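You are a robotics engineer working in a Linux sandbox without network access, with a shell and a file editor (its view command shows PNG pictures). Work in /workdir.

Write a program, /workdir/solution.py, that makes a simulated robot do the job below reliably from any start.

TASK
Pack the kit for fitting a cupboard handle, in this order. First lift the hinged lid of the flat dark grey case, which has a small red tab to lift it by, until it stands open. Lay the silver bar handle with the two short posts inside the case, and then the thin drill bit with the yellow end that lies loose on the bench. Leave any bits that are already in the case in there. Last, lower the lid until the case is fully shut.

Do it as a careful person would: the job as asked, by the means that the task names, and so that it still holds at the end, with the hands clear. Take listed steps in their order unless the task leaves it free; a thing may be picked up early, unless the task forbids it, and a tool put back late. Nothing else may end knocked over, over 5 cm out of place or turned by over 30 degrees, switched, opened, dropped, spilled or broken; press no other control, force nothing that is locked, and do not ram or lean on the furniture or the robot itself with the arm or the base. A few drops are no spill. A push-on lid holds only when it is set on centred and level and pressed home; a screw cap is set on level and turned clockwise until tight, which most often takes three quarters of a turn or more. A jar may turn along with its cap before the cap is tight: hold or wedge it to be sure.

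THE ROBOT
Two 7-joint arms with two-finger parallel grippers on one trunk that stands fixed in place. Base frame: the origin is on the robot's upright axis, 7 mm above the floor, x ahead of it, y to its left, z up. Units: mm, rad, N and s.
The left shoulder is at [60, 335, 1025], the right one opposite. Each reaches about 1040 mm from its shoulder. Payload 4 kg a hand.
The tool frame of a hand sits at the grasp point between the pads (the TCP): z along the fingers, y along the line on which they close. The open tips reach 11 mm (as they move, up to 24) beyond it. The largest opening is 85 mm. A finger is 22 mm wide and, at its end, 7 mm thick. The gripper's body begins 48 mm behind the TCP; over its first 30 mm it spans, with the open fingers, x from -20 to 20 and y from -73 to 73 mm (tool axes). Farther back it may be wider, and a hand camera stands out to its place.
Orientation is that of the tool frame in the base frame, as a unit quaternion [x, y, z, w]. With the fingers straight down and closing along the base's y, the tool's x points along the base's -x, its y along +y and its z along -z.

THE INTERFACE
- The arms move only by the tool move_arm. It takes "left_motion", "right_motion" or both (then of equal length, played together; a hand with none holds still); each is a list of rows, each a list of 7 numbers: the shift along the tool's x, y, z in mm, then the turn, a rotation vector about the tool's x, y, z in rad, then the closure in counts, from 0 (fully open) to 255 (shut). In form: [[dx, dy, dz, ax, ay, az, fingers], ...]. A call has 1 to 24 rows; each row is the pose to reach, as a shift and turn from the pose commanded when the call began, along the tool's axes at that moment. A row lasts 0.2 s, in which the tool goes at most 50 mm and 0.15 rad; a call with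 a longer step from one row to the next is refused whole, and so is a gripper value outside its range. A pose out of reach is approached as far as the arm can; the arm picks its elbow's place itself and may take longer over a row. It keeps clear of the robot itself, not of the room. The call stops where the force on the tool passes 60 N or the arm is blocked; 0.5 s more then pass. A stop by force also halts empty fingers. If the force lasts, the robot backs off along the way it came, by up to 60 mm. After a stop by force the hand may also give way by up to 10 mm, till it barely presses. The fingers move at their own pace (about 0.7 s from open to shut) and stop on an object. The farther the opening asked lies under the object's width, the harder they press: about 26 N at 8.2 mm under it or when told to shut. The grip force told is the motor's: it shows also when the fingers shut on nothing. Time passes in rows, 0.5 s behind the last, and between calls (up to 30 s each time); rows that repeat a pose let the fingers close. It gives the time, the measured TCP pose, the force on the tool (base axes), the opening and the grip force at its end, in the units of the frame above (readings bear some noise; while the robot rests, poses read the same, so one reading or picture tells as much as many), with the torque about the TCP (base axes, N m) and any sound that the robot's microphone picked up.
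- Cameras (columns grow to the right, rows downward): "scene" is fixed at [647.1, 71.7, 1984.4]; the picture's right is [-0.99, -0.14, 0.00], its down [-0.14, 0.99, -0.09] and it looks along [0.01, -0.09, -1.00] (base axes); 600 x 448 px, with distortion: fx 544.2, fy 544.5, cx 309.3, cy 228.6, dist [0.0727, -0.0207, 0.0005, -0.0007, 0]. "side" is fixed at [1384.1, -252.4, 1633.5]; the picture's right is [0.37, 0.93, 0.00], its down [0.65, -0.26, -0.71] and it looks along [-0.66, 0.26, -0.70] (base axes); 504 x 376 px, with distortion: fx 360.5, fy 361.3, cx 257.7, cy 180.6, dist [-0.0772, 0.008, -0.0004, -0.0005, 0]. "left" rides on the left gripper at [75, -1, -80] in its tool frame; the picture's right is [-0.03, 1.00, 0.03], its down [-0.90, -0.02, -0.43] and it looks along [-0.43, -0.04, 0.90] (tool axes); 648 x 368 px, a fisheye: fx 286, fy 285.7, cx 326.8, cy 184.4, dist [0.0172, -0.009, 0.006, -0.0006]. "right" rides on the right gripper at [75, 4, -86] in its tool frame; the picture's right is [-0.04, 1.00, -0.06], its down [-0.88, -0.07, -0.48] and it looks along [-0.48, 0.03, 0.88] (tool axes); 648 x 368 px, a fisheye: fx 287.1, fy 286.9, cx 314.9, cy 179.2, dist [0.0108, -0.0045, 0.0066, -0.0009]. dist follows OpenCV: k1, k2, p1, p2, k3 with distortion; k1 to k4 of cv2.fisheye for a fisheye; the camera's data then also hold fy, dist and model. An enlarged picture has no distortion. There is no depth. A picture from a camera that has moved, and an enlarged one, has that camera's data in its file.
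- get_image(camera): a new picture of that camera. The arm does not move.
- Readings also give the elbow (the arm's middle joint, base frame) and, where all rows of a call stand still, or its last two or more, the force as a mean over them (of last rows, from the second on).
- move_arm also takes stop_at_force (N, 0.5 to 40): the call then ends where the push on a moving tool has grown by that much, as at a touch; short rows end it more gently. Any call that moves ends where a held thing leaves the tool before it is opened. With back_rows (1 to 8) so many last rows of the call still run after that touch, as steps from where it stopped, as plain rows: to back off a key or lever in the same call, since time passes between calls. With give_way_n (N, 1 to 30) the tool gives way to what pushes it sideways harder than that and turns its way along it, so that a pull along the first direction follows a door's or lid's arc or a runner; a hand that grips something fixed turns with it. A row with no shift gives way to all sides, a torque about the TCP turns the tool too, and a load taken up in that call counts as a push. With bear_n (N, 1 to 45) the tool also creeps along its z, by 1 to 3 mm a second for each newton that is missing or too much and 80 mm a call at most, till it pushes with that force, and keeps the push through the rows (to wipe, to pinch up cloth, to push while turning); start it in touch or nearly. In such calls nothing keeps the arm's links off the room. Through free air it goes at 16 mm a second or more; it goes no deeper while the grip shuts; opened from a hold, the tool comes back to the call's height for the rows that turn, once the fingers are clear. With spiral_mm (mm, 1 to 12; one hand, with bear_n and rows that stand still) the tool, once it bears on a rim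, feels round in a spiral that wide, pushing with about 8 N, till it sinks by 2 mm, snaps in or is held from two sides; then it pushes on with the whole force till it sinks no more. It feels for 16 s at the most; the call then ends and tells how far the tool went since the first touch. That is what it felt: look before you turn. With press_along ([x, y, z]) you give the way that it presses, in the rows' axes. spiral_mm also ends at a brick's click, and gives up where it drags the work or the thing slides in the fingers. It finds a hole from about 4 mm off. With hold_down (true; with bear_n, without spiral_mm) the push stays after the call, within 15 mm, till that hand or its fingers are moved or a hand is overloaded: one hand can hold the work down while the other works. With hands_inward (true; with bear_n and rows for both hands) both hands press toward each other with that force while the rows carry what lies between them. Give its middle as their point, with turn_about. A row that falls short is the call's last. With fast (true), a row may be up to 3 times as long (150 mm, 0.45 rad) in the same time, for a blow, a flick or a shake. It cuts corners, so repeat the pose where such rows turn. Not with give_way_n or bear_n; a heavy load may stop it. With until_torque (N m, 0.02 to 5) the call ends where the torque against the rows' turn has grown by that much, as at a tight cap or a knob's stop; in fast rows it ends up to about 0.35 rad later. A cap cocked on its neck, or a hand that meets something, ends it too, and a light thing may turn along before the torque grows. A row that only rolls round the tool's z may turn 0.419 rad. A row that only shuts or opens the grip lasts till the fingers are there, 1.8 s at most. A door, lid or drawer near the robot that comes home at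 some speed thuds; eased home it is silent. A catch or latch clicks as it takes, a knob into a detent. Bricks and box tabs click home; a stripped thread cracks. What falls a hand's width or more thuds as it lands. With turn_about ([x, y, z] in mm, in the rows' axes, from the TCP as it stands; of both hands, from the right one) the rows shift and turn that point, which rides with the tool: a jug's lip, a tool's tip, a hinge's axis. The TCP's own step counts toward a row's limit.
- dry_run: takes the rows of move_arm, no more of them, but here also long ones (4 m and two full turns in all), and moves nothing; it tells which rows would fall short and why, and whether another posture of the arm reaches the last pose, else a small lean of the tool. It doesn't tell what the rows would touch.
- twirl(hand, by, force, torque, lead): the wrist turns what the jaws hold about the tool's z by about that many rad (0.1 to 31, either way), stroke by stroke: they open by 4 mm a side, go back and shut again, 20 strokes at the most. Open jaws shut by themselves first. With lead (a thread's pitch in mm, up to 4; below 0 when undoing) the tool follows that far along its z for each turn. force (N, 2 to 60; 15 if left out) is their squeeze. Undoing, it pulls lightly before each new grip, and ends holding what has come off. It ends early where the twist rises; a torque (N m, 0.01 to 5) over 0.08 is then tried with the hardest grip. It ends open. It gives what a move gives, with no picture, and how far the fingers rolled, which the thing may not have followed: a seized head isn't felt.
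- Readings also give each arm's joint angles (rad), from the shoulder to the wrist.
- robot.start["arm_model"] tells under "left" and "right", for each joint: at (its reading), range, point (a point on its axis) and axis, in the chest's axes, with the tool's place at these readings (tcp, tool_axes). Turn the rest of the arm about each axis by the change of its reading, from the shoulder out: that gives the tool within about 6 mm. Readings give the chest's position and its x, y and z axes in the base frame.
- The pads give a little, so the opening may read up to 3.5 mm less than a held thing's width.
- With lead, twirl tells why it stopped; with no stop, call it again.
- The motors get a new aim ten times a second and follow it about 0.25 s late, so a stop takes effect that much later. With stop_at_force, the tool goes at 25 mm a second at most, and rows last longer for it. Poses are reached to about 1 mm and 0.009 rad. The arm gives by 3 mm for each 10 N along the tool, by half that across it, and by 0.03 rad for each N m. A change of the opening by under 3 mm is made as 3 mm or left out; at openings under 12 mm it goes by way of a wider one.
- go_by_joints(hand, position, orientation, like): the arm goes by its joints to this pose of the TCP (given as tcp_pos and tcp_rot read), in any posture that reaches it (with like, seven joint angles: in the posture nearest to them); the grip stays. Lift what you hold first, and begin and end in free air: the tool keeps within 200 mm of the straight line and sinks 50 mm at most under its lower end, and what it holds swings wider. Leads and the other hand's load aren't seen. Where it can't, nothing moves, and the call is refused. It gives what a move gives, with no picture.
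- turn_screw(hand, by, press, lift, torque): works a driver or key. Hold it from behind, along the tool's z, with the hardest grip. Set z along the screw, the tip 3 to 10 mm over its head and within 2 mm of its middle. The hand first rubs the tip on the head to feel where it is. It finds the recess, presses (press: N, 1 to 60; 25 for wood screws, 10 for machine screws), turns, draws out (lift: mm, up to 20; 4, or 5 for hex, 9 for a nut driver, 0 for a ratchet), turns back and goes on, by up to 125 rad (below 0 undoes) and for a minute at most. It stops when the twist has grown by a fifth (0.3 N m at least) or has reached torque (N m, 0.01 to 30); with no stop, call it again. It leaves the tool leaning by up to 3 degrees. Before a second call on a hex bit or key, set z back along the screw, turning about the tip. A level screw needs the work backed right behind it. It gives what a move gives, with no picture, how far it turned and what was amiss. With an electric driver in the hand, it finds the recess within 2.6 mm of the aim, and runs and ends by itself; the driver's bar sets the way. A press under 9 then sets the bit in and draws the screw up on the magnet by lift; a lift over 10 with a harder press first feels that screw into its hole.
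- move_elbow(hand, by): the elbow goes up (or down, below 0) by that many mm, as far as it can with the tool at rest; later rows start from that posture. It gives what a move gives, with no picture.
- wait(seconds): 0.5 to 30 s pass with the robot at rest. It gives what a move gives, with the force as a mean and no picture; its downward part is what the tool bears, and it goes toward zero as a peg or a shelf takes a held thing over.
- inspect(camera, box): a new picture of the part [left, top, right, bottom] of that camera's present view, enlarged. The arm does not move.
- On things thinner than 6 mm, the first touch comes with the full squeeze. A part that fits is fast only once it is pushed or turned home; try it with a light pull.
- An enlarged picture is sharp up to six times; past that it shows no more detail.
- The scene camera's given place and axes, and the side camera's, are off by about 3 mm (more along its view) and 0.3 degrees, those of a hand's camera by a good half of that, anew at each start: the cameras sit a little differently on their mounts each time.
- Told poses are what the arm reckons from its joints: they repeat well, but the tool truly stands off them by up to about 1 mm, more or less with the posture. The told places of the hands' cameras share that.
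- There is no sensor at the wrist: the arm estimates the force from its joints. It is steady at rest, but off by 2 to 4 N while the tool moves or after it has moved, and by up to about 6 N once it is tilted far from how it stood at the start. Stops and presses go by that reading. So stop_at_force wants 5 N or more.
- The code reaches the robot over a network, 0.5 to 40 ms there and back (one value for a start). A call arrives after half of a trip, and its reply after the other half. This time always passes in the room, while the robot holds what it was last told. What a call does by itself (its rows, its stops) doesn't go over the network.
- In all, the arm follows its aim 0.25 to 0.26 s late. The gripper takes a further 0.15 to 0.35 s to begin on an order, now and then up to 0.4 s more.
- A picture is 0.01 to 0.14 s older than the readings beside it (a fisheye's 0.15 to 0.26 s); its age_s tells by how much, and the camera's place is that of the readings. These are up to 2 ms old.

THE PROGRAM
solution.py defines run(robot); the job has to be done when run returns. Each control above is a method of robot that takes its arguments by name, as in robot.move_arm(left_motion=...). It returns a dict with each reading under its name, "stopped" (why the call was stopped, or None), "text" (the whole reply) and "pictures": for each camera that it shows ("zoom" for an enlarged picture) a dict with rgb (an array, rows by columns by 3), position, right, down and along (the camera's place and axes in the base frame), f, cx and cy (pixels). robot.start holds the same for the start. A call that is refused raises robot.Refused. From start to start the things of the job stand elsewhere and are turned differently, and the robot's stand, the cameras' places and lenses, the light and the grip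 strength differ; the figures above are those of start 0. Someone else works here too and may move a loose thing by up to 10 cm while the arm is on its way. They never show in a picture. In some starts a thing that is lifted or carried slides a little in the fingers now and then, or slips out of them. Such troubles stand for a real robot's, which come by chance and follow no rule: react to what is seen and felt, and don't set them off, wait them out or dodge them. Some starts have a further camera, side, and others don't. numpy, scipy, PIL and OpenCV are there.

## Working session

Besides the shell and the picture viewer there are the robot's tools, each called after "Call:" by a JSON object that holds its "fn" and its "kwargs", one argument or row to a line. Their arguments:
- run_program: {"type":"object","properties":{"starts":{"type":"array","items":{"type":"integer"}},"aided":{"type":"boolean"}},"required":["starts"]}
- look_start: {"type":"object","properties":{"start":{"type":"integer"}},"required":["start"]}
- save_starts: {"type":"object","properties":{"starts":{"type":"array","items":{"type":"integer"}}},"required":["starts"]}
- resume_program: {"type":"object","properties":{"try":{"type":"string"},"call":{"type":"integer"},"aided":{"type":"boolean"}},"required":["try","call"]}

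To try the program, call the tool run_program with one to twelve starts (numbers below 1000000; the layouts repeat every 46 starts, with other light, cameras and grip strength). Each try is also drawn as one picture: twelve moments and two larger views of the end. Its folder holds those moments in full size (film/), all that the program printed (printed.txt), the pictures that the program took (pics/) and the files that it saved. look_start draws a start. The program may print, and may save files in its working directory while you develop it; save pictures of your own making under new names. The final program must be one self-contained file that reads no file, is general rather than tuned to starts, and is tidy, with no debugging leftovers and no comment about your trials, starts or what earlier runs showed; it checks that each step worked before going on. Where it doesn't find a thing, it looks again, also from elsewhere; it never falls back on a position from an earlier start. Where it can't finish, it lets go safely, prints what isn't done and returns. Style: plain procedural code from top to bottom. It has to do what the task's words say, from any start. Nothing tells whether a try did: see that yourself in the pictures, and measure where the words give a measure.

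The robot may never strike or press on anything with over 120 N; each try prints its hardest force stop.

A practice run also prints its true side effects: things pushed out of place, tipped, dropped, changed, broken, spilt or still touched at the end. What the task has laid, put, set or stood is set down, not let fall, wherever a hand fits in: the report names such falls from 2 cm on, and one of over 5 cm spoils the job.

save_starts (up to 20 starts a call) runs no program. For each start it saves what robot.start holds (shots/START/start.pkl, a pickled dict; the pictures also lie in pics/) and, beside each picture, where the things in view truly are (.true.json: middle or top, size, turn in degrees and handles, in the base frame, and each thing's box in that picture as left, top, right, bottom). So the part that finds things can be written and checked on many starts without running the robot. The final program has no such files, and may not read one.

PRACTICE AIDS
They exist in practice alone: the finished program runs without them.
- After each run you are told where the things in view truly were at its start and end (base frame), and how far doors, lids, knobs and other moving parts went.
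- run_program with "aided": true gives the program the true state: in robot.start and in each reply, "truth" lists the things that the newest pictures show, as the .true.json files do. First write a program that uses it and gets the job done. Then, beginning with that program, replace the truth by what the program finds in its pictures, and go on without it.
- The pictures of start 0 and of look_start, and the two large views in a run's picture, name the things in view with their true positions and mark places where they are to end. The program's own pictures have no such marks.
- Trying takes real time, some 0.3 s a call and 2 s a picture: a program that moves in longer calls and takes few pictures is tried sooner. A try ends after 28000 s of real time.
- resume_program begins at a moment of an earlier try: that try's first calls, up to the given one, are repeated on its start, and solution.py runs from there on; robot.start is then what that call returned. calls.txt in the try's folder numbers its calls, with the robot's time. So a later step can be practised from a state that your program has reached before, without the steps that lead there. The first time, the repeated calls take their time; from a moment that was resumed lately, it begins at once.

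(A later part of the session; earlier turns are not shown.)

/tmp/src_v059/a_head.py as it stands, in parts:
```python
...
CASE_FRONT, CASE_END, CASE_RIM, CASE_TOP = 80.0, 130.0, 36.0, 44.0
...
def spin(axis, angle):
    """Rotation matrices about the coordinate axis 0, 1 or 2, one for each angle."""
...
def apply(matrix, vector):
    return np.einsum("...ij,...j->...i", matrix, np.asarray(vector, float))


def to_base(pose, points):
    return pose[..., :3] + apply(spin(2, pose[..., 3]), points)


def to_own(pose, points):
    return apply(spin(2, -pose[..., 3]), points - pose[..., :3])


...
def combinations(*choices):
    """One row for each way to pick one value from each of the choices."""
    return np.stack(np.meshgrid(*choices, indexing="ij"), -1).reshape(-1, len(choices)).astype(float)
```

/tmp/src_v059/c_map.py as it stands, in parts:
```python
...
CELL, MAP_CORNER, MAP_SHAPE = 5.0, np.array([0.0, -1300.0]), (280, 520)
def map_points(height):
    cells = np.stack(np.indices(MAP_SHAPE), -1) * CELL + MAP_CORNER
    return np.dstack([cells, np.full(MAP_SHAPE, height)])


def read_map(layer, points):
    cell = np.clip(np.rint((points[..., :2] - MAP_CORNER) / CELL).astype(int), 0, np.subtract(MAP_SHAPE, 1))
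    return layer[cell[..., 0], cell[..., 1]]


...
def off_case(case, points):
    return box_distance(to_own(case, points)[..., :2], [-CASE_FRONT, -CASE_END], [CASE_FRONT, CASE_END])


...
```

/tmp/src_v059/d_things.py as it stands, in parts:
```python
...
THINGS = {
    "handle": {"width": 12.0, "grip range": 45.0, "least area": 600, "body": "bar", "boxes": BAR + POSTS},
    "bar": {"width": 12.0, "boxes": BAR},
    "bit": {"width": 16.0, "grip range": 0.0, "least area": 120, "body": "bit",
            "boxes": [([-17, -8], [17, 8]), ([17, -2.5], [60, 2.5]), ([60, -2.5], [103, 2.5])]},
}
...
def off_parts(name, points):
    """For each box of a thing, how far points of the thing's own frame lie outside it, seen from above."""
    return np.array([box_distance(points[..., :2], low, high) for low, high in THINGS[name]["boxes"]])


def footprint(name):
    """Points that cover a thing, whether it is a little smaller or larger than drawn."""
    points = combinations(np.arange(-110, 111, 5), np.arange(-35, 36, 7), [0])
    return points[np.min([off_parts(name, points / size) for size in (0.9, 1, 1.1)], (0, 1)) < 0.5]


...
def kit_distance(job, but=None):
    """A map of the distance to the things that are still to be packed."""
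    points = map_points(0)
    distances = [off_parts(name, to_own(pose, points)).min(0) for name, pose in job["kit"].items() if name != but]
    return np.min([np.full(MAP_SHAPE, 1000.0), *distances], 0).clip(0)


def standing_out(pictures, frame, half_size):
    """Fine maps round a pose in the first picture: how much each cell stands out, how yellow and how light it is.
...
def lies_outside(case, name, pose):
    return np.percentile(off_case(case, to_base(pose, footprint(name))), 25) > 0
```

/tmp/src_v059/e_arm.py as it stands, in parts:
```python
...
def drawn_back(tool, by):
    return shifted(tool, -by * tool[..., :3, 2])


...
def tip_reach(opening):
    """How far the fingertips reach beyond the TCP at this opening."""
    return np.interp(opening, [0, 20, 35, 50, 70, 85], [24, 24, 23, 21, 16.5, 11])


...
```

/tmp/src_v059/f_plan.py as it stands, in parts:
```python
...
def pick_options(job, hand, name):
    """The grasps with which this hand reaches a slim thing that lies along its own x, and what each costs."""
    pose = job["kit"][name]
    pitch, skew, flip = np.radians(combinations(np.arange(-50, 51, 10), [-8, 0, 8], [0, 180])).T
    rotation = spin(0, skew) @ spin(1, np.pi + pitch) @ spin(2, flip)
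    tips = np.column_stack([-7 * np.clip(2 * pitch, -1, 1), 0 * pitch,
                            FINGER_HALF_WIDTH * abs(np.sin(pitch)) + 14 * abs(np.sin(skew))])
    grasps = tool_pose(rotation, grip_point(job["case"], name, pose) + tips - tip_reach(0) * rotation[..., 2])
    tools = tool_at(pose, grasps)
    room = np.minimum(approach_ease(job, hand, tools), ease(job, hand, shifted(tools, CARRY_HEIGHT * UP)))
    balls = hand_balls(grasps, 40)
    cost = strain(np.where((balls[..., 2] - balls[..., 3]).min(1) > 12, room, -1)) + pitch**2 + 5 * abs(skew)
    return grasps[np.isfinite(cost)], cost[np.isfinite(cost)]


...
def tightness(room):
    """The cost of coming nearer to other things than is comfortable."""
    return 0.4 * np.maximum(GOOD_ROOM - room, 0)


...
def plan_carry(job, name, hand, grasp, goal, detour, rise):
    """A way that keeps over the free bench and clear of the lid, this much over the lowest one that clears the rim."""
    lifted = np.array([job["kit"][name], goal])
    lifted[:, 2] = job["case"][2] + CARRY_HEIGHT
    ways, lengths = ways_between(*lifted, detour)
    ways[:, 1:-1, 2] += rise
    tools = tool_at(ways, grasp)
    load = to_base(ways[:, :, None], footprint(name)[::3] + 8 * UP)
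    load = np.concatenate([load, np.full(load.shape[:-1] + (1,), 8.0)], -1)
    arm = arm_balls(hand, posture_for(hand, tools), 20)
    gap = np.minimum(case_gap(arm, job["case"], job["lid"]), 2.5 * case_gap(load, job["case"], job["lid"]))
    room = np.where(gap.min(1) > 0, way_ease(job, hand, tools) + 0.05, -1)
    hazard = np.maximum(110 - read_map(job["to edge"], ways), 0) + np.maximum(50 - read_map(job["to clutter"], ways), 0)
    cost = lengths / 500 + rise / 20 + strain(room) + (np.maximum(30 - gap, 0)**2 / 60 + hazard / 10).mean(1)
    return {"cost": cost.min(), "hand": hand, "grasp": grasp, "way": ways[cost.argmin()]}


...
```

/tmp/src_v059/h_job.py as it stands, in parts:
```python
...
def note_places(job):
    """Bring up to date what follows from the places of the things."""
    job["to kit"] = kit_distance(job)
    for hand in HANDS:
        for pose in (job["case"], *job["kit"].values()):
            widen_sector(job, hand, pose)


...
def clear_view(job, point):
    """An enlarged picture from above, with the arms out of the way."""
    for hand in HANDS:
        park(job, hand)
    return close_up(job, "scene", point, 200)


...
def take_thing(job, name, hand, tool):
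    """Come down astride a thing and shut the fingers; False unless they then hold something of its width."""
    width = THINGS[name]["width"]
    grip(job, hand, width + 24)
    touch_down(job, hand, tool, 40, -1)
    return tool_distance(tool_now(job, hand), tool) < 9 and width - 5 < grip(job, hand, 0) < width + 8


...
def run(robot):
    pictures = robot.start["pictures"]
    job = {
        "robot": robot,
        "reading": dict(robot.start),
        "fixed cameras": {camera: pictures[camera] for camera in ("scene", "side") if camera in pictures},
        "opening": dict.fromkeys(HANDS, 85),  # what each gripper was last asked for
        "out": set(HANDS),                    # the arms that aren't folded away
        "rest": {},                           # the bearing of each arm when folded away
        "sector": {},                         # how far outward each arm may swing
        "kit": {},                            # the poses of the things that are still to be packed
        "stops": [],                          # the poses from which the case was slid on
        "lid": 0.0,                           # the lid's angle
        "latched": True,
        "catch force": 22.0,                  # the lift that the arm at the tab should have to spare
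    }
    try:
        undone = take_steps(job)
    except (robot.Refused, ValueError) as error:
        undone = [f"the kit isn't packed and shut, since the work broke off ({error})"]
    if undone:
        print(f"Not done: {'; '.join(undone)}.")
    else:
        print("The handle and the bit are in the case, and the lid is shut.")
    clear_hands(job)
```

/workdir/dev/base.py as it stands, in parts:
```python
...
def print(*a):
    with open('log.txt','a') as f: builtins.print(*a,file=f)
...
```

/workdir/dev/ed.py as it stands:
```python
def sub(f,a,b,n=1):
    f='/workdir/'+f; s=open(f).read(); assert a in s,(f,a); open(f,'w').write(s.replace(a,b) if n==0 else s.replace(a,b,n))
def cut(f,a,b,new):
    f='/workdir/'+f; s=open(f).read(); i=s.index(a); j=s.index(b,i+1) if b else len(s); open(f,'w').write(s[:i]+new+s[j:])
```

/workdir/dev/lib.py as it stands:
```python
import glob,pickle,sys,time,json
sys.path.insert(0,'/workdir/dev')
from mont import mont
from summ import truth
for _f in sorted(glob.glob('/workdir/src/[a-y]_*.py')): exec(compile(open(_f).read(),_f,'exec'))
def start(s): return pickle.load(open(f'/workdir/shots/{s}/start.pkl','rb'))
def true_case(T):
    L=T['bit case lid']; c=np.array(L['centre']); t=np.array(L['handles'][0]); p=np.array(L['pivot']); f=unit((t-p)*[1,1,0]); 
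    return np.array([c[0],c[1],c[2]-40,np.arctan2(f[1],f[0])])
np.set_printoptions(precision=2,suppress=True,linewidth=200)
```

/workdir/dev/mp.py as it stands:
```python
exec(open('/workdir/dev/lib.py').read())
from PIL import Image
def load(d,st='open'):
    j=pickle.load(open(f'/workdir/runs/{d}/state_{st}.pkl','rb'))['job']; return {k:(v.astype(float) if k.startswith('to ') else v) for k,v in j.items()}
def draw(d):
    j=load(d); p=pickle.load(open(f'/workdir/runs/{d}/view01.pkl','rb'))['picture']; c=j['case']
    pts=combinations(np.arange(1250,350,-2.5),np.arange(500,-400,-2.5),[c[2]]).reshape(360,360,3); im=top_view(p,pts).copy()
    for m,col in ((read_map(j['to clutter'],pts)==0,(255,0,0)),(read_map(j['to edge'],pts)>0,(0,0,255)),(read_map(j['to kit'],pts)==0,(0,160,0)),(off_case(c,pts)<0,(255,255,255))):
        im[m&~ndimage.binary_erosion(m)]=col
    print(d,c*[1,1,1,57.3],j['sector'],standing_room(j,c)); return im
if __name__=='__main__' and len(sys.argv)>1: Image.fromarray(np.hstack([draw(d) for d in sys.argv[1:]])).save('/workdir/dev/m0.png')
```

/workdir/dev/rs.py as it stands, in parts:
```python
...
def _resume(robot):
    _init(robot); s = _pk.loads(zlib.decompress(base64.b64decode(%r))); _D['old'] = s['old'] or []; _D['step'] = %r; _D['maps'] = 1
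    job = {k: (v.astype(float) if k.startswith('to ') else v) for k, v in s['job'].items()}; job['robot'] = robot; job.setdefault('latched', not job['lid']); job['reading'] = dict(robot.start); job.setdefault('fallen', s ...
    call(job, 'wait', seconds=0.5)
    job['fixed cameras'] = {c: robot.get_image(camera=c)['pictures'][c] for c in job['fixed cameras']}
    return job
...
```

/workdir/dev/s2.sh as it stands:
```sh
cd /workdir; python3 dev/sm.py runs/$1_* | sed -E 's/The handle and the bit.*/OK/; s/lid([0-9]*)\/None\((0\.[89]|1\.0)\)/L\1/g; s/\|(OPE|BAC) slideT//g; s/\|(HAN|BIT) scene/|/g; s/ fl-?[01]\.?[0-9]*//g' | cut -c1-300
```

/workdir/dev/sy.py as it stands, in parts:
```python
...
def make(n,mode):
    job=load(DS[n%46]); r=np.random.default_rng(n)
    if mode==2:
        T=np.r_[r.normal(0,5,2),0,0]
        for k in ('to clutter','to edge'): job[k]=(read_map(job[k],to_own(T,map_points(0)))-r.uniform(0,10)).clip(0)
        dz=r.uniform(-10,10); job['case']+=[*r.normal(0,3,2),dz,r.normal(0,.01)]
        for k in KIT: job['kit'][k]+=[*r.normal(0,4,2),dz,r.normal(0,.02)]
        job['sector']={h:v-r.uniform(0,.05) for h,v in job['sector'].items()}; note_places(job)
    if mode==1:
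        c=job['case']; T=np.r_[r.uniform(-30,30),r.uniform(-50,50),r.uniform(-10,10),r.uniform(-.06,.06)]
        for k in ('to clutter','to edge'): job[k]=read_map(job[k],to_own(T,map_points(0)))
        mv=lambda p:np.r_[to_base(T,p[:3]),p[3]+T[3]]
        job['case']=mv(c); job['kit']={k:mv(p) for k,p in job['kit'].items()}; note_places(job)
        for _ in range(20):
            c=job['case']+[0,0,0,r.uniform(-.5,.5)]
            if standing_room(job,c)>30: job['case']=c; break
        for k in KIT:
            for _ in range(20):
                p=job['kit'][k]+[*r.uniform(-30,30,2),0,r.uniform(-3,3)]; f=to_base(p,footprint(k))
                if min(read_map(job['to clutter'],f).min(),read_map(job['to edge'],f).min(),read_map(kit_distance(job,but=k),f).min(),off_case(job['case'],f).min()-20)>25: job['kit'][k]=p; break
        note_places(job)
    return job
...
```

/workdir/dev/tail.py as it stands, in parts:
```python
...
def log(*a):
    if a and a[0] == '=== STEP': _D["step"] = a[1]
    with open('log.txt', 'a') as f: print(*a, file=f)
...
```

```bash
cd /workdir; sed -n 25,50p src/d_things.py; sed -n 118,140p src/d_things.py; sed -n 366,398p src/f_plan.py; sed -n 458,570p src/h_job.py
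```

```text
    points = combinations(np.arange(-110, 111, 5), np.arange(-35, 36, 7), [0])
    return points[np.min([off_parts(name, points / size) for size in (0.9, 1, 1.1)], (0, 1)) < 0.5]


def grip_point(case, name, pose):
    """Where a thing is taken, in its own frame: off its middle and higher up if it may lean on a wall of the case."""
    along = np.unique(footprint(name)[:, 0])
    on_rim = along[abs(off_case(case, to_base(pose, np.outer(along, [1, 0, 0]))) + 4) < 11]
    if not len(on_rim):
        return np.zeros(3)
    rim = min(on_rim, key=abs)
    foot = along[0] if rim > 0 else along[-1]
    x = np.clip(rim, -THINGS[name]["grip range"], THINGS[name]["grip range"])
    jaws = off_case(case, to_base(pose, combinations([x - 13, x + 13], [-24, 24], [0])))
    over_wall = jaws.min() < 0 < jaws.max() or on_rim[0] < 0 < on_rim[-1]
    return np.array([x, 0, CASE_RIM * (1 if over_wall else (x - foot) / (rim - foot))])


def kit_distance(job, but=None):
    """A map of the distance to the things that are still to be packed."""
    points = map_points(0)
    distances = [off_parts(name, to_own(pose, points)).min(0) for name, pose in job["kit"].items() if name != but]
    return np.min([np.full(MAP_SHAPE, 1000.0), *distances], 0).clip(0)


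def standing_out(pictures, frame, half_size):
def match_thing(job, pictures, name, near, radius, shape=None):
    """The likeliest poses of a thing, or of this part of it, within a radius of a point, each with its match.

    Once the thing has been found, the places of the other things count against a match.
    """
    shape, half = shape or name, FINE_CELL * (radius // FINE_CELL) + 130
    corner = np.r_[near[:3] - [half, half, 0], 0]
    layers = standing_out(pictures, np.r_[near[:3] + THINGS[shape]["width"] / 2 * UP, 0], (half, half))
    score, yaws = likely_places(layers[0], shape)
    peaks = score == ndimage.maximum_filter(score, 9)
    poses = np.column_stack([np.argwhere(peaks) * FINE_CELL, 0 * yaws[peaks], yaws[peaks]])[np.argsort(-score[peaks])]
    wanted = (np.linalg.norm(poses[:, :2] - half, axis=1) < radius) & (read_map(job["to edge"], poses + corner) > 0)
    taken = (np.minimum(job["to clutter"], kit_distance(job, but=name)) <= CELL) & (name in job["kit"])
    found = []
    for guess in poses[wanted][:4 + radius // 60]:
        match, pose = fit_thing(layers, shape, guess)
        found.append((match - 0.3 * read_map(taken, to_base(pose + corner, footprint(shape))).mean(), pose + corner))
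    return sorted(found, key=lambda entry: -entry[0])


def case_contents(picture, case):
    """A fine map of the case's floor, from 0 where it is bare to 1 where something lies."""
    shows = standing_out([picture], case + [0, 0, CASE_FLOOR + 8, 0], CASE_INSIDE)[0]
    return best


def plan_draw(job, name):
    """Where fingertips can draw a far thing over free bench, by its middle or a nearer part, for a hand to take."""
    pose = job["case"] if name == "case" else job["kit"][name]
    length, heading = combinations(np.arange(40, 301, 20), np.radians(np.arange(0, 360, 15))).T
    goals = pose + np.column_stack([np.cos(heading), np.sin(heading), 0 * length, 0 * length]) * length[:, None]
    ways = np.linspace(pose, goals, 12, axis=1)
    if name == "case":
        room = standing_room(job, ways)
    else:
        points = to_base(ways[:, :, None], footprint(name))
        room = np.min([read_map(job["to clutter"], points), read_map(job["to edge"], points),
                       read_map(kit_distance(job, but=name), points), off_case(job["case"], points) - 20], 0).min(-1)
    plans = []
    for i in np.flatnonzero((room.min(1) >= min(room[0, 0] - 5, LEAST_ROOM)) & (room[:, -1] > LEAST_ROOM)):
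        if name == "case":
            later = plan_slide(job, goals[i:i + 1])
            later = later["cost"] if later else np.inf
            spots = [30 * unit(goals[i, :3] - pose[:3]) + CASE_TOP * UP]
        else:
            later = packing_cost({**job, "kit": {name: goals[i]}}, job["case"][None])[0]
            later += (later >= DRAWING_COST) * np.hypot(*goals[i, :2]) / 100
            middle = 3 * unit(pose[:3] - goals[i, :3]) + THINGS[name]["width"] * UP
            spots = middle + np.outer([0, -1, 1], apply(spin(2, pose[3]), [THINGS[name]["grip range"], 0, 0]))
        presses = (plan_press(job, ways[i, :, :3] + spot) for spot in spots)
        press = np.isfinite(later) and next(filter(None, presses), None)
        if press:
            cost = press["cost"] + 2 * later + length[i] / 150 + tightness(room[i, -1]) + tightness(room[i].min()) / 2
            plans.append({**press, "cost": cost, "goal": goals[i]})
    return cheapest(plans)

    return False


# ---------------------------------------------------------------- packing

def take_thing(job, name, hand, tool):
    """Come down astride a thing and shut the fingers; False unless they then hold something of its width."""
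    width = THINGS[name]["width"]
    grip(job, hand, width + 24)
    touch_down(job, hand, tool, 40, -1)
    return tool_distance(tool_now(job, hand), tool) < 9 and width - 5 < grip(job, hand, 0) < width + 8


def carry(job, name, plan):
    """Take a thing and set it down at the end of its way, or else where that is stopped; True if it came down there."""
    hand, width = plan["hand"], THINGS[name]["width"]
    tool, way = tool_at(job["kit"][name], plan["grasp"]), tool_at(plan["way"], plan["grasp"])
    taken = take_thing(job, name, hand, tool)
    arrived = taken and move(job, hand, [shifted(tool, CARRY_HEIGHT * UP)], step=12) and move(job, hand, way[1:])
    if taken and reading(job, hand, "opening") > width - 5:
        lower_load(job, hand)
    sunk = way[-1, 2, 3] - tool_now(job, hand)[2, 3]
    log('laid', CARRY_HEIGHT - CASE_FLOOR - sunk, reading(job, hand, "force"))
    laid = arrived and sunk > CARRY_HEIGHT - CASE_RIM + 8
    grip(job, hand, max(reading(job, hand, "opening"), width) + 8)
    left_at = tool_now(job, hand) @ np.linalg.inv(plan["grasp"])
    job["kit"][name] = np.r_[left_at[:2, 3], job["case"][2], np.arctan2(left_at[1, 0], left_at[0, 0])]
    move(job, hand, [drawn_back(tool_now(job, hand), STANDOFF)], step=12)
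    grip(job, hand, 85)
    return laid


def right_fallen(job, name, view_before, aside):
    """Bring a fallen thing to lie flat and free; False if it is seen to stay otherwise.

    It is lifted aside from the rim and drawn away from a wall, and the handle is rolled over if only its bar shows.
    """
    case, body, earlier, tried = job["case"], THINGS[name]["body"], [view_before], np.inf
    camera_error = (case - fit_case(earlier, case, LID_OPEN, (8, 4, 1.5))) * [1, 1, 0, 0]
    for _ in range(6):
        last = job["kit"][name]
        pictures = [clear_view(job, last[:3]), *earlier]
        whole_match, _ = best_match(match_thing(job, pictures, name, last, 120))
        body_match, pose = best_match(match_thing(job, pictures, name, last, 120, body))
        log('see fallen %.2f %.2f' % (whole_match, body_match), pose * [1, 1, 1, 57.3], camera_error, grip_point(case, name, pose + camera_error))
        if body_match < LEAST_MATCH - 0.1:
            return True
        pose = job["kit"][name] = pose + camera_error
        raised = grip_point(case, name, pose)[2]
        if raised and np.linalg.norm(pose[:2] - tried) > 5:
            tried = pose[:2].copy()
            ray = view_before["position"] - pose[:3]
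            pose[:2] += raised * ray[:2] / ray[2]
            plan = plan_transfer(job, name, aside)
            if plan and reach_out(job, plan["hand"], drawn_back(tool_at(pose, plan["grasp"]), STANDOFF), 85):
                earlier = [] if carry(job, name, plan) else earlier
        elif lies_outside(case, body, pose) and off_case(case, to_base(pose, footprint(body))).min() < 38:
            plan = plan_draw(job, name)
            if not plan:
                break
            if draw_along(job, plan, 45):
                job["kit"][name] = plan["goal"]
        else:
            plan = body_match > whole_match + 0.15 and plan_topple(job, pose)
            if not (plan and draw_along(job, plan)):
                return True
    return False


def pack(job, name):
    """Bring a thing into the case, drawing it nearer first if need be."""
    held_before = ndimage.grey_dilation(job["contents"], 5)
    view_before = clear_view(job, job["case"][:3])
    confirmed = False
    for _ in range(12):
        expected = job["kit"][name]
        transfer = plan_transfer(job, name)
        plan = transfer or plan_draw(job, name)
        ready = False
        if plan:
            first = tool_at(expected, plan["grasp"]) if transfer else plan["tools"][0]
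            ready = reach_out(job, plan["hand"], drawn_back(first, STANDOFF), 85)
        if not (ready and (see_thing(job, plan["hand"], name) or confirmed)):
            if confirmed or not (look_for_thing(job, name) or search_bench(job, name)):
                return False
            confirmed = pose_distance(job["kit"][name], expected) < 25
            continue
        confirmed = False
        if pose_distance(job["kit"][name], expected) > 25:
            continue
        if not transfer:
            plan["tools"] = shifted(plan["tools"], (job["kit"][name] - expected)[:3])
            if draw_along(job, plan):
                job["kit"][name] = plan["goal"]
            continue
        laid = carry(job, name, plan)
        if not ((laid or right_fallen(job, name, view_before, expected)) and look_into_case(job)):
            return False
        shows = (job["contents"] - held_before > 0.5).sum() * FINE_CELL**2 > THINGS[name]["least area"]
        log('shows', (job["contents"] - held_before > 0.5).sum() * FINE_CELL**2)
        if not (laid and shows) and look_for_thing(job, name):
            continue
        if laid or shows:
            del job["kit"][name]
            note_places(job)
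            return True
        if not search_bench(job, name):
            break
    return False


# ---------------------------------------------------------------- the job
```

```bash
cd /workdir/dev; python3 - <<'E'
from ed import *
cut('src/d_things.py','def grip_point(case, name, pose):','def standing_out(','''def kit_distance(job, points, but=None):
    """How far points keep from the things that are still to be packed."""
    distances = [off_parts(name, to_own(pose, points)).min(0) for name, pose in job["kit"].items() if name != but]
    return np.min([np.full(points.shape[:-1], 1000.0), *distances], 0).clip(0)


def to_others(job, name, points):
    """How far points keep from all that lies on the bench, except for this thing and the case."""
    return np.minimum(read_map(job["to clutter"], points), kit_distance(job, points, but=name))


def free_grip(job, name):
    """The place along a thing that keeps the fingers from other things and from failed grips; and their room there."""
    pose, thing = job["kit"][name], THINGS[name]
    places = np.outer(np.linspace(-1, 1, 7), [thing["grip range"], 0, 0])
    beside = thing["width"] / 2 + np.array([3, 11, 19])
    jaws = to_base(pose, places[:, None] + combinations([-12, -4, 4, 12], np.r_[-beside, beside], [0]))
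    to_failed = [np.linalg.norm((to_base(pose, places) - spot)[:, :2], axis=1) - 15 for spot in job["failed grips"]]
    room = np.min([to_others(job, name, jaws).min(1), *to_failed], 0)
    best = np.argmax(np.minimum(room, 15) - 0.1 * abs(places[:, 0]))
    return places[best, 0], room[best]


def grip_point(job, name):
    """Where a thing is taken, in its own frame: off its middle and higher up if it may lean on a wall of the case."""
    case, pose = job["case"], job["kit"][name]
    along = np.unique(footprint(name)[:, 0])
    on_rim = along[abs(off_case(case, to_base(pose, np.outer(along, [1, 0, 0]))) + 4) < 11]
    if not len(on_rim):
        return np.array([free_grip(job, name)[0], 0, 0])
    rim = min(on_rim, key=abs)
    foot = along[0] if rim > 0 else along[-1]
    x = np.clip(rim, -THINGS[name]["grip range"], THINGS[name]["grip range"])
    jaws = off_case(case, to_base(pose, combinations([x - 13, x + 13], [-24, 24], [0])))
    over_wall = jaws.min() < 0 < jaws.max() or on_rim[0] < 0 < on_rim[-1]
    return np.array([x, 0, CASE_RIM * (1 if over_wall else (x - foot) / (rim - foot))])


''')
sub('src/d_things.py','''    taken = (np.minimum(job["to clutter"], kit_distance(job, but=name)) <= CELL) & (name in job["kit"])
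''','')
sub('src/d_things.py','''        found.append((match - 0.3 * read_map(taken, to_base(pose + corner, footprint(shape))).mean(), pose + corner))
''','''        on_others = to_others(job, name, to_base(pose + corner, footprint(shape))) <= CELL
        found.append((match - 0.3 * on_others.mean() * (name in job["kit"]), pose + corner))
''')
sub('src/f_plan.py','grip_point(job["case"], name, pose)','grip_point(job, name)')
sub('src/f_plan.py','''        room = np.min([read_map(job["to clutter"], points), read_map(job["to edge"], points),
                       read_map(kit_distance(job, but=name), points), off_case(job["case"], points) - 20], 0).min(-1)
''','''        room = np.min([to_others(job, name, points), read_map(job["to edge"], points),
                       off_case(job["case"], points) - 20], 0).min(-1)
''')
sub('src/f_plan.py','''            spots = middle + np.outer([0, -1, 1], apply(spin(2, pose[3]), [THINGS[name]["grip range"], 0, 0]))
''','''            places = [free_grip(job, name)[0], -THINGS[name]["grip range"], THINGS[name]["grip range"]]
            spots = middle + np.outer(places, apply(spin(2, pose[3]), [1, 0, 0]))
''')
sub('src/f_plan.py','''            cost = press["cost"] + 2 * later + length[i] / 150 + tightness(room[i, -1]) + tightness(room[i].min()) / 2
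''','''            tight = tightness(room[i])
            cost = press["cost"] + 2 * later + length[i] * (1 + tight.mean()) / 150 + tight[-1] + tight.max() / 2
''')
sub('src/f_plan.py','''    hazard = np.maximum(110 - read_map(job["to edge"], ways), 0) + np.maximum(50 - read_map(job["to clutter"], ways), 0)
''','''    to_edge, to_things = read_map(job["to edge"], ways), to_others(job, name, ways[..., :3])
    hazard = np.maximum(110 - to_edge, 0) + np.maximum(50 - to_things, 0)
''')
sub('src/f_plan.py','''"""Where fingertips can draw a far thing over free bench, by its middle or a nearer part, for a hand to take."""''','''"""Where fingertips can draw a far or hemmed-in thing over free bench, for a hand to take it there."""''')
sub('src/h_job.py','kit_distance(job)','kit_distance(job, map_points(0))')
sub('src/h_job.py',', grip_point(case, name, pose + camera_error))',')')
sub('src/h_job.py','''        raised = grip_point(case, name, pose)[2]
''','''        raised = grip_point(job, name)[2]
        hemmed_in = off_case(case, to_base(pose, footprint(body))).min() < 38 or free_grip(job, name)[1] < 4
        log('grip point', grip_point(job, name), free_grip(job, name), hemmed_in)
''')
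sub('src/h_job.py','''        elif lies_outside(case, body, pose) and off_case(case, to_base(pose, footprint(body))).min() < 38:''','''        elif hemmed_in and lies_outside(case, body, pose):''')
sub('src/h_job.py','''It is lifted aside from the rim and drawn away from a wall, and the handle is rolled over if only its bar shows.''','''It is lifted aside from the rim and drawn out where it is hemmed in; the handle is rolled if only its bar shows.''')
sub('src/h_job.py','''    taken = take_thing(job, name, hand, tool)
''','''    taken = take_thing(job, name, hand, tool)
    if not taken:
        job["failed grips"].append(drawn_back(tool, -tip_reach(0))[:3, 3])
''')
sub('src/h_job.py','''    view_before = clear_view(job, job["case"][:3])
    confirmed = False
''','''    view_before = clear_view(job, job["case"][:3])
    job["failed grips"].clear()
    confirmed = False
''')
sub('src/h_job.py','''        "stops": [], ''','''        "failed grips": [],                   # where the fingers didn't get hold of the thing being packed
        "stops": [], ''')
sub('dev/sy.py',"read_map(kit_distance(job,but=k),f)","kit_distance(job,f,but=k)")
sub('dev/rs.py',"job.setdefault('fallen', set())","job.setdefault('failed grips', [])")
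E
grep -n "def load" -A12 mp.py | cut -c1-220; cd ..; python3 dev/final.py; dev/build.sh dev/tail.py
```

```text
3:def load(d,st='open'):
4-    j=pickle.load(open(f'/workdir/runs/{d}/state_{st}.pkl','rb'))['job']; return {k:(v.astype(float) if k.startswith('to ') else v) for k,v in j.items()}
5-def draw(d):
6-    j=load(d); p=pickle.load(open(f'/workdir/runs/{d}/view01.pkl','rb'))['picture']; c=j['case']
7-    pts=combinations(np.arange(1250,350,-2.5),np.arange(500,-400,-2.5),[c[2]]).reshape(360,360,3); im=top_view(p,pts).copy()
8-    for m,col in ((read_map(j['to clutter'],pts)==0,(255,0,0)),(read_map(j['to edge'],pts)>0,(0,0,255)),(read_map(j['to kit'],pts)==0,(0,160,0)),(off_case(c,pts)<0,(255,255,255))):
9-        im[m&~ndimage.binary_erosion(m)]=col
10-    print(d,c*[1,1,1,57.3],j['sector'],standing_room(j,c)); return im
11-if __name__=='__main__' and len(sys.argv)>1: Image.fromarray(np.hstack([draw(d) for d in sys.argv[1:]])).save('/workdir/dev/m0.png')
1687 lines
unused []
1776 solution.py
```

Call:
{"fn": "run_program", "kwargs": {
  "starts": [1060,1066],
  "aided": true
}}

```text
start 1060: the program ran to its end; ended at 300 s after 139 calls; force stops 0; side effects: none; picture: runs/060_start1060/film.png
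truly, at the start (base frame, mm): bit case lid middle [770.0, 91.0, 886.0], turned to -0.0 degrees (shut 0.0, open 100.0); bar handle middle [867.0, -223.0, 852.0], turned -168.0 degrees; bit case top [770.0, 92.0, 850.0], turned 21.0 degrees; drill bit middle [596.0, -131.0, 854.0], turned -156.0 degrees
truly, at the end (base frame, mm): bit case lid middle [768.0, 92.0, 886.0], turned to -0.0 degrees (shut 0.0, open 100.0); bar handle middle [777.0, 61.0, 860.0], turned 20.0 degrees; bit case top [767.0, 94.0, 850.0], turned 21.0 degrees; drill bit middle [811.0, 118.0, 858.0], turned -160.0 degrees
truly, parts that move: bit case lid turns from 0 (shut) to 100 (open) degrees: -0 at the start, -0 to 100 on the way, -0 at the end
The handle and the bit are in the case, and the lid is shut.

start 1066: the program ran to its end; ended at 457 s after 258 calls; force stops 0; side effects: none; picture: runs/060_start1066/film.png
truly, at the start (base frame, mm): bit case lid middle [658.0, 216.0, 885.0], turned to -0.0 degrees (shut 0.0, open 100.0); bar handle middle [666.0, 13.0, 852.0], turned 4.0 degrees; bit case top [657.0, 215.0, 849.0], turned 133.0 degrees; drill bit middle [559.0, -80.0, 853.0], turned 177.0 degrees
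truly, at the end (base frame, mm): bit case lid middle [657.0, 216.0, 885.0], turned to -0.0 degrees (shut 0.0, open 100.0); bar handle middle [686.0, 235.0, 860.0], turned 134.0 degrees; bit case top [656.0, 214.0, 849.0], turned 133.0 degrees; drill bit middle [622.0, 246.0, 857.0], turned -47.0 degrees
truly, parts that move: bit case lid turns from 0 (shut) to 100 (open) degrees: -0 at the start, -0 to 99.5 on the way, -0 at the end
The handle and the bit are in the case, and the lid is shut.
```

```bash
cd /workdir; dev/s2.sh 060; grep -n "release_catch\|plan_work" runs/060_start1066/log.txt | cut -c1-200; awk '$1>=35 && $1<=76' runs/060_start1066/log.txt | sed -E 's/ q \[[^]]*\]//; s/  +/ /g' | awk '{if ($3=="l") printf "%s | ", $0; else print $0}' | sed -E 's/move [lr] n[0-9]+ t[0-9]+//g' | cut -c1-170 | awk 'NR<16 || NR%2==0'
```

```text
1060:  relT7 lid99/99.3(0.9) lid100/99.3(0.9) | s0.98 laid7 sh3676 | s0.89 laid2 sh952 |SHU lid98/99.3(0.9) pr5.7  OK
1066:  relF24 STOP@129 STOP@129 relF24 slideT relT8 lid97/98.3(0.9) lid98/98.3(0.9) | s0.94 laid6 sh3472 | s0.94 laid1 sh1028 |SHU lid98/98.3(0.9) pr6.4  OK
23:plan_work_place [] {'cost': 4.67, 'hand': 'left', 'pinch': [0.17, 0.0, -0.98], 'way': array([537.7, 216.4, 845.8, -64.7])} 4.4s
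167:release_catch ['left'] -> False case [537.2 218.4 845.8 -63.8] real 273
300:release_catch ['left'] -> False case [536.1 219.2 845.8 -63.5] real 452
305:plan_work_place [] {'cost': 4.08, 'hand': 'left', 'pinch': [0.17, 0.0, -0.98], 'way': array([536.1, 219.2, 845.8, -87.5])} 2.8s
365:release_catch ['left'] -> True case [535.4 223.1 845.8 -87.2] real 614
 35  [577.4 137.8 900.5] F [ 1.3 0.7 -3.1] w 49.9 39.9  |  36 go_b r n0 t90 [598.4 74.3 913.3] F [ 0.9 -0.6 -1.1] w 85.3 0.1 {'dq': 0.02} 
 37  [598.6 74.2 913.3] F [ 2.1 -1.3 1.4] w 0.0 32.2 
 38  [599. 74.5 873.7] F [ 2.7 -0.5 1.4] w 0.0 32.1 
 39  [578. 115. 873.2] F [ 2.6 -2.1 0. ] w 0.0 32.2 {'stop_at_force': 12} 
 40  [578.8 136.5 900.7] F [-2.5 4.8 -4. ] w 49.9 39.4  |  40  [578.9 116.7 873.2] F [ 3.9 -6.6 1.5] w 0.0 31.9 
 41  [579.3 135.9 899.9] F [-5.3 10.7 -3.5] w 49.9 39.3  |  41  [578.9 116.2 872.3] F [ 7.6 -11.2 -0.3] w 0.0 32.1 
 42  [579.9 135.3 899.4] F [-7.1 13.6 -4.3] w 49.9 39.8  |  42  [579.1 115.9 872.4] F [ 9.8 -14.6 -2. ] w 0.0 32.2 
 43  [579.5 135.7 899.8] F [-9.9 16.7 -4.6] w 49.9 39.6  |  43  [578.5 116.4 872.8] F [ 12.6 -17.1 -1. ] w 0.0 32.3 
 44  [579.4 136.2 901.2] F [-10.5 18.9 -6.8] w 49.9 39.7  |  44  [578.4 117. 874.3] F [ 13.2 -18.2 0.8] w 0.0 32.5 
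 45  [578.8 136.7 902.1] F [-9.4 18.7 -9.9] w 49.9 39.5  |  45  [577.8 117.6 875.4] F [ 13.6 -18.1 4.4] w 0.0 32.3 
 46  [578.3 137.2 902.6] F [ -8.6 18.1 -12.4] w 49.9 39.4  |  46  [577.2 118.2 875.9] F [ 12.7 -19.7 7.7] w 0.0 32.3 
 47  [577.4 138.7 903.5] F [ -7.4 17.9 -14.8] w 49.9 39.8  |  47  [576.7 119.4 876.6] F [ 11.4 -19.2 9.9] w 0.0 32.1 
 48  [577.3 138.8 903.5] F [ -6.9 18.9 -18.4] w 49.9 39.3  |  48  [576.5 119.5 876.6] F [ 11.1 -19.8 13.5] w 0.0 32.0 
 49  [577.8 138.6 904.1] F [ -7.9 20.4 -21.9] w 49.9 39.1  |  49  [577. 119.4 877.2] F [ 10.1 -21.1 15.5] w 0.0 32.0 
 50  [578.3 137.8 903.7] F [ -6.6 19.7 -21.5] w 49.9 39.2  |  50  [577.5 119. 876.7] F [ 10.7 -19.5 16.1] w 0.0 31.8 
 51  [578.9 137. 903.4] F [ -7.8 18.6 -18.3] w 49.9 39.4  |  51  [577.8 118.2 876.3] F [ 10.2 -18.6 16.5] w 0.0 32.5 
 53  [579.6 136.3 903.6] F [ -8.9 17.9 -21.5] w 49.9 39.1  |  53  [578.9 117.3 876.3] F [ 10.2 -20.8 17.9] w 0.0 32.0 
 55  [580.8 135.4 903.8] F [ -9.2 18.4 -20.2] w 49.9 40.0  |  55  [580.1 116.3 876. ] F [ 10.1 -20.7 16. ] w 0.0 31.6 
 57  [581.7 134.9 904.9] F [ -7.6 18.6 -18.5] w 49.9 39.8  |  57  [580.9 115.7 877.2] F [ 9.9 -20.1 16.2] w 0.0 32.2 
 59  [581.7 134.5 905.8] F [ -7.7 18.9 -21.3] w 49.9 39.5  |  59  [581.1 115.1 878. ] F [ 10.3 -19.9 17.6] w 0.0 32.2 
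 61  [582.6 133.7 906.4] F [ -9.7 17.8 -20.1] w 49.9 39.3  |  61  [581.7 114.4 878.5] F [ 11.2 -18.4 14.8] w 0.0 32.0 
 63  [583.3 132.7 906.8] F [ -9.7 19.2 -20.5] w 49.9 39.5  |  63  [582.6 113.4 878.8] F [ 10.7 -21.8 17.7] w 0.0 32.1 
 65  [584.3 131.7 908.5] F [ -7.8 20.9 -24.4] w 49.9 40.1  |  65  [583.5 112.4 880.5] F [ 11.2 -22.6 21.2] w 0.0 32.2 
 67  [586.1 130.8 909.3] F [-12. 23.1 -23.3] w 49.9 39.4  |  67  [585.2 111.6 880.9] F [ 12.6 -23.4 19.3] w 0.0 32.1 
 69  [586.6 130.3 910.2] F [-11.7 23.1 -24.4] w 49.9 39.7  |  69  [586.1 110.9 881.5] F [ 14.2 -24.4 21. ] w 0.0 32.0 
 71  [587.6 130.7 909.9] F [-11.3 23. -26.3] w 49.9 39.2  |  71  [586.4 112. 881.2] F [ 14.1 -25.9 23.3] w 0.0 32.2 
 73  [586.9 132.4 908.2] F [-11.7 22.8 -25.8] w 49.9 39.1  |  73  [585.3 113.5 879.2] F [ 15.3 -25.5 23.7] w 0.0 31.6 
 75  [584.7 133.7 906.2] F [-15. 22.2 -26.7] w 49.9 39.1  |  75  [582.9 115.4 877.1] F [ 17. -24.2 23.5] w 0.0 32.1 
```

```bash
cd /workdir; sed -n 340,365p runs/060_start1066/log.txt | sed -E 's/ q \[[^]]*\]//; s/  +/ /g' | awk '{if ($3=="l") printf "%s | ", $0; else print $0}' | sed -E 's/move [lr] n[0-9]+ t[0-9]+//g' | cut -c1-170; grep -n " 129 \| 128 " runs/060_start1066/log.txt | cut -c1-330; python3 - <<'E'
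import glob,re,numpy as np
out=[]
for d in sorted(glob.glob('/workdir/runs/05[4-7]_*')):
    L=open(d+'/log.txt').read().split('\n')
    for i,l in enumerate(L):
        if l.startswith('release_catch') and 'True' in l:
            h=l.split("'")[1][0]; F=[]
            j=i-1
            while 'stop_at_force' not in L[j]:
                if L[j].split()[2]==h and ' F ' in L[j]: F.append(float(re.search(r'F \[([^]]*)\]',L[j]).group(1).split()[2]))
                j-=1
            out.append(round(F[-1]-min(F)))
print(sorted(out))
E
```

```text
 157  [542.5 115.2 872. ] F [ 0.2 -11.8 -0.4] w 0.0 29.8 ['stops so far: 1']
lift 1.5 push 10.5 [ 1.8 -1.1 -1.7] [ 1.3 2.7 -0.2] [ -1. -10.6 -0.7] lead 8 8
 158  [542.8 131.7 899.8] F [ 0.3 16. -4.6] w 49.9 39.7 ['stops so far: 1'] |  158  [543.5 114.7 871.2] F [ 2.8 -16.5 -0.5] w 0.0 30.0 ['stops so far: 1']
lift 0.8 push 15.4 [ 2.9 -1.9 -2.4] [ 2.3 2.2 -1. ] [ 1.6 -15.3 -0.8] lead 11 12
 159  [543. 132.3 900.9] F [-0.8 17.8 -5.9] w 49.9 39.2 ['stops so far: 1'] |  159  [543.2 115.2 872.1] F [ 3.2 -19.9 1.2] w 0.0 29.7 ['stops so far: 1']
lift 2.1 push 18.8 [ 3.1 -1.3 -1.3] [ 2. 2.7 -0.1] [ 2. -18.7 0.9] lead 13 15
 160  [542.2 133.2 903.2] F [-0.8 19.3 -8.2] w 49.9 40.1 ['stops so far: 1'] |  160  [542.8 115.9 873.8] F [ 4.2 -20.5 3.3] w 0.0 29.9 ['stops so far: 1']
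lift 4.4 push 19.4 [ 2.3 -0.4 1. ] [1.6 3.4 1.6] [ 3. -19.3 3. ] lead 13 16
 161  [541.5 133.9 903.8] F [ -1.3 19.9 -10. ] w 49.9 40.3 ['stops so far: 1'] |  161  [542. 116.6 874.3] F [ 4.9 -21. 4.9] w 0.0 30.1 ['stops so far: 1']
lift 6.2 push 20.0 [1.6 0.3 1.6] [0.8 4.1 2.1] [ 3.7 -19.8 4.6] lead 14 17
 162  [541.2 135. 904.7] F [ -1.1 20.6 -11.7] w 49.9 39.9 ['stops so far: 1'] |  162  [541.6 117.7 875.1] F [ 6.1 -20.2 8.3] w 0.0 29.8 ['stops so far: 1']
lift 7.9 push 19.2 [1.3 1.4 2.5] [0.4 5.2 2.9] [ 4.9 -19. 8. ] lead 15 17
 163  [540.8 133.4 913.6] F [-2. 17.6 -1.5] w 49.9 39.4 ['stops so far: 1'] |  163  [540.3 117. 869.3] F [ 4.6 -20.3 2.9] w 0.0 29.9 ['stops so far: 1']
lift -2.3 push 19.2 [ 0.9 -0.2 11.4] [-0.9 4.5 -2.9] [ 3.4 -19.1 2.6] lead 11 16
 164  [540.6 134. 915.6] F [-0.8 16.6 -2.6] w 49.9 39.6 ['stops so far: 1'] |  164  [540.2 117.2 869.5] F [ 4.1 -20.2 0.6] w 0.0 30.3 ['stops so far: 1']
lift -1.2 push 19.1 [ 0.7 0.4 13.4] [-1. 4.7 -2.7] [ 2.9 -19. 0.3] lead 11 16
 165  [539.7 132.3 921.1] F [ 1.1 -1.8 -0.5] w 49.9 39.5 ['stops so far: 1'] |  165  [540.7 112.4 873.2] F [ 1. 0.6 -0.3] w 0.0 32.1 ['stops so far: 1']
release_catch ['left'] -> True case [535.4 223.1 845.8 -87.2] real 614
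295:  128 move l n1 t184 [578.4 138.5 903.7] F [-18.4  21.5 -24.9] w 49.9 39.5 q [-0.2  0.6  0.   1.6 -0.4  0.8 -1.9]  
296:  128 move r n1 t184 [576.8 120.7 874.1] F [ 19.6 -25.   23.5] w 0.0 31.6 q [ 0.3  0.9  0.1  1.6  1.6  0.9 -2.4]  
298:  129 move l n1 t185 [577.8 140.4 902.4] F [ 0.7  1.6 -4.7] w 49.9 39.4 q [-0.2  0.6  0.1  1.6 -0.4  0.8 -1.9]  ['stops so far: 1', 'stopped in row 1 (left hand): the arm was blocked (hand on the other arm); the commanded pose is now the measured one']
299:  129 move r n1 t185 [575.7 121.8 873.3] F [ 1.5 -2.1  0. ] w 0.0 31.8 q [ 0.3  0.9  0.1  1.6  1.5  0.9 -2.4]  ['stops so far: 1', 'stopped in row 1 (left hand): the arm was blocked (hand on the other arm); the commanded pose is now the measured one']
[1, 1, 1, 2, 2, 2, 3, 3, 3, 3, 3, 3, 3, 3, 3, 4, 4, 4, 4, 4, 4, 5, 5, 5, 5, 5, 5, 5, 6, 6, 6, 6, 6, 6, 6, 6, 6, 7, 7, 7, 8, 8, 9, 11, 12, 14, 15]
```

```bash
cd /workdir; grep -n "PIC" runs/060_start1066/log.txt | sed -n 8,14p | cut -c1-120; sed -n 44,56p runs/060_start1066/log.txt | cut -c1-150; cat dev/hv.py | head -30; head -3 dev/mp.py; grep -l "other arm" runs/0[45]*/log.txt; ls runs/060_start1066/film | head -20
```

```text
26:  PIC 8 left T case [657. 215. 845.  43.] lid -0.0 H [666.9   0.5 845.    4. ] [845.0, 858.0] B [601.9 -82.3 845.  17
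43:  PIC 9 left T case [539. 215. 845. -65.] lid -0.0 H [666.9   0.5 845.    4. ] [845.0, 858.0] B [601.9 -82.3 845.  17
174:  PIC 10 left T case [538. 216. 845. -64.] lid -0.0 H [666.9   0.5 845.    4. ] [845.0, 858.0] B [601.9 -82.3 845.  
308:  PIC 11 left T case [541. 222. 845. -67.] lid -0.0 H [666.9   0.5 845.    4. ] [845.0, 858.0] B [601.9 -82.3 845.  
323:  PIC 12 left T case [536. 219. 845. -88.] lid -0.0 H [666.9   0.5 845.    4. ] [845.0, 858.0] B [601.9 -82.3 845.  
374:  PIC 13 left T case [536. 223. 845. -87.] lid 98.3 H [666.9   0.5 845.    4. ] [845.0, 858.0] B [601.9 -82.3 845.  
380:  PIC 14 left T case [536. 223. 845. -87.] lid 98.3 H [666.9   0.5 845.    4. ] [845.0, 858.0] B [601.9 -82.3 845.  
match [0.5 0.9]
check_case ['left'] -> True case [538.1 216.6 845.8 -63.8] real 138
  31 move l n1 t77 [564.9 161.3 960.5] F [1.2 0.5 1. ] w 62.4 0.1 q [-0.1  0.5 -0.   1.7 -0.5  0.8 -1.8]  
  32 move l n2 t78 [575.4 140.6 922.9] F [-0.5  0.8  1.4] w 62.4 0.1 q [-0.1  0.5 -0.   1.7 -0.5  0.7 -1.8]  
  33 move l n12 t81 [576.7 137.5 897.4] F [1.  0.  0.2] w 62.4 0.0 q [-0.1  0.6 -0.   1.7 -0.5  0.7 -1.8] {'stop_at_force': 12} 
  34 move l n1 t82 [576.8 137.9 897.8] F [ 0.2  0.4 -0.2] w 49.9 39.7 q [-0.1  0.6 -0.   1.7 -0.5  0.7 -1.8]  
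take_shut_tab ['left'] -> True case [537.2 218.4 845.8 -63.8] real 149
  35 move l n1 t83 [577.4 137.8 900.5] F [ 1.3  0.7 -3.1] w 49.9 39.9 q [-0.1  0.6 -0.   1.7 -0.5  0.7 -1.8]  
  36 go_b r n0 t90 [598.4  74.3 913.3] F [ 0.9 -0.6 -1.1] w 85.3 0.1 q [ 0.2  0.9  0.   1.5  1.4  1.  -2.3] {'dq': 0.02} 
  37 move r n1 t92 [598.6  74.2 913.3] F [ 2.1 -1.3  1.4] w 0.0 32.2 q [ 0.2  0.9  0.   1.5  1.4  1.  -2.3]  
  38 move r n3 t93 [599.   74.5 873.7] F [ 2.7 -0.5  1.4] w 0.0 32.1 q [ 0.2  1.   0.   1.5  1.5  1.  -2.4]  
  39 move r n10 t96 [578.  115.  873.2] F [ 2.6 -2.1  0. ] w 0.0 32.2 q [ 0.3  0.9  0.1  1.6  1.5  0.9 -2.4] {'stop_at_force': 12} 
lift 0.0 push 0.0 [0. 0. 0.] [0. 0. 0.] [0. 0. 0.] lead 0 0
exec(open('/workdir/dev/lib.py').read())
from PIL import Image
rows=[]
for d,n,pose in (('056_start1040',13,[873.5,-108.7,854.5,np.radians(314)]),('056_start1035',13,None)):
    v=pickle.load(open(f'/workdir/runs/{d}/view{n:02d}.pkl','rb')); p=v['picture']; pose=np.array(pose) if pose else v['kit']['handle']
    fr=pose+[0,0,6,0]; x,y=np.arange(-120,121,1.),np.arange(-60,61,1.)
    tv=top_view(p,to_base(fr,combinations(x,y,[0])).reshape(len(x),-1,3)); s=standing_out([p],fr,(120,60))[0]
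    s=cv2.cvtColor(cv2.resize((s*255).astype(np.uint8),tv.shape[1::-1]),cv2.COLOR_GRAY2RGB)
    rows.append(np.hstack([cv2.resize(p['rgb'],(424,241),interpolation=cv2.INTER_AREA),tv,s]))
Image.fromarray(np.hstack(rows)).save('/workdir/dev/m0.png')
exec(open('/workdir/dev/lib.py').read())
from PIL import Image
def load(d,st='open'):
runs/044_start29/log.txt
runs/052_start86/log.txt
00_0s.png
01_17s.png
02_34s.png
03_62s.png
04_96s.png
05_119s.png
06_153s.png
07_194s.png
08_242s.png
09_305s.png
10_382s.png
11_457s.png
```

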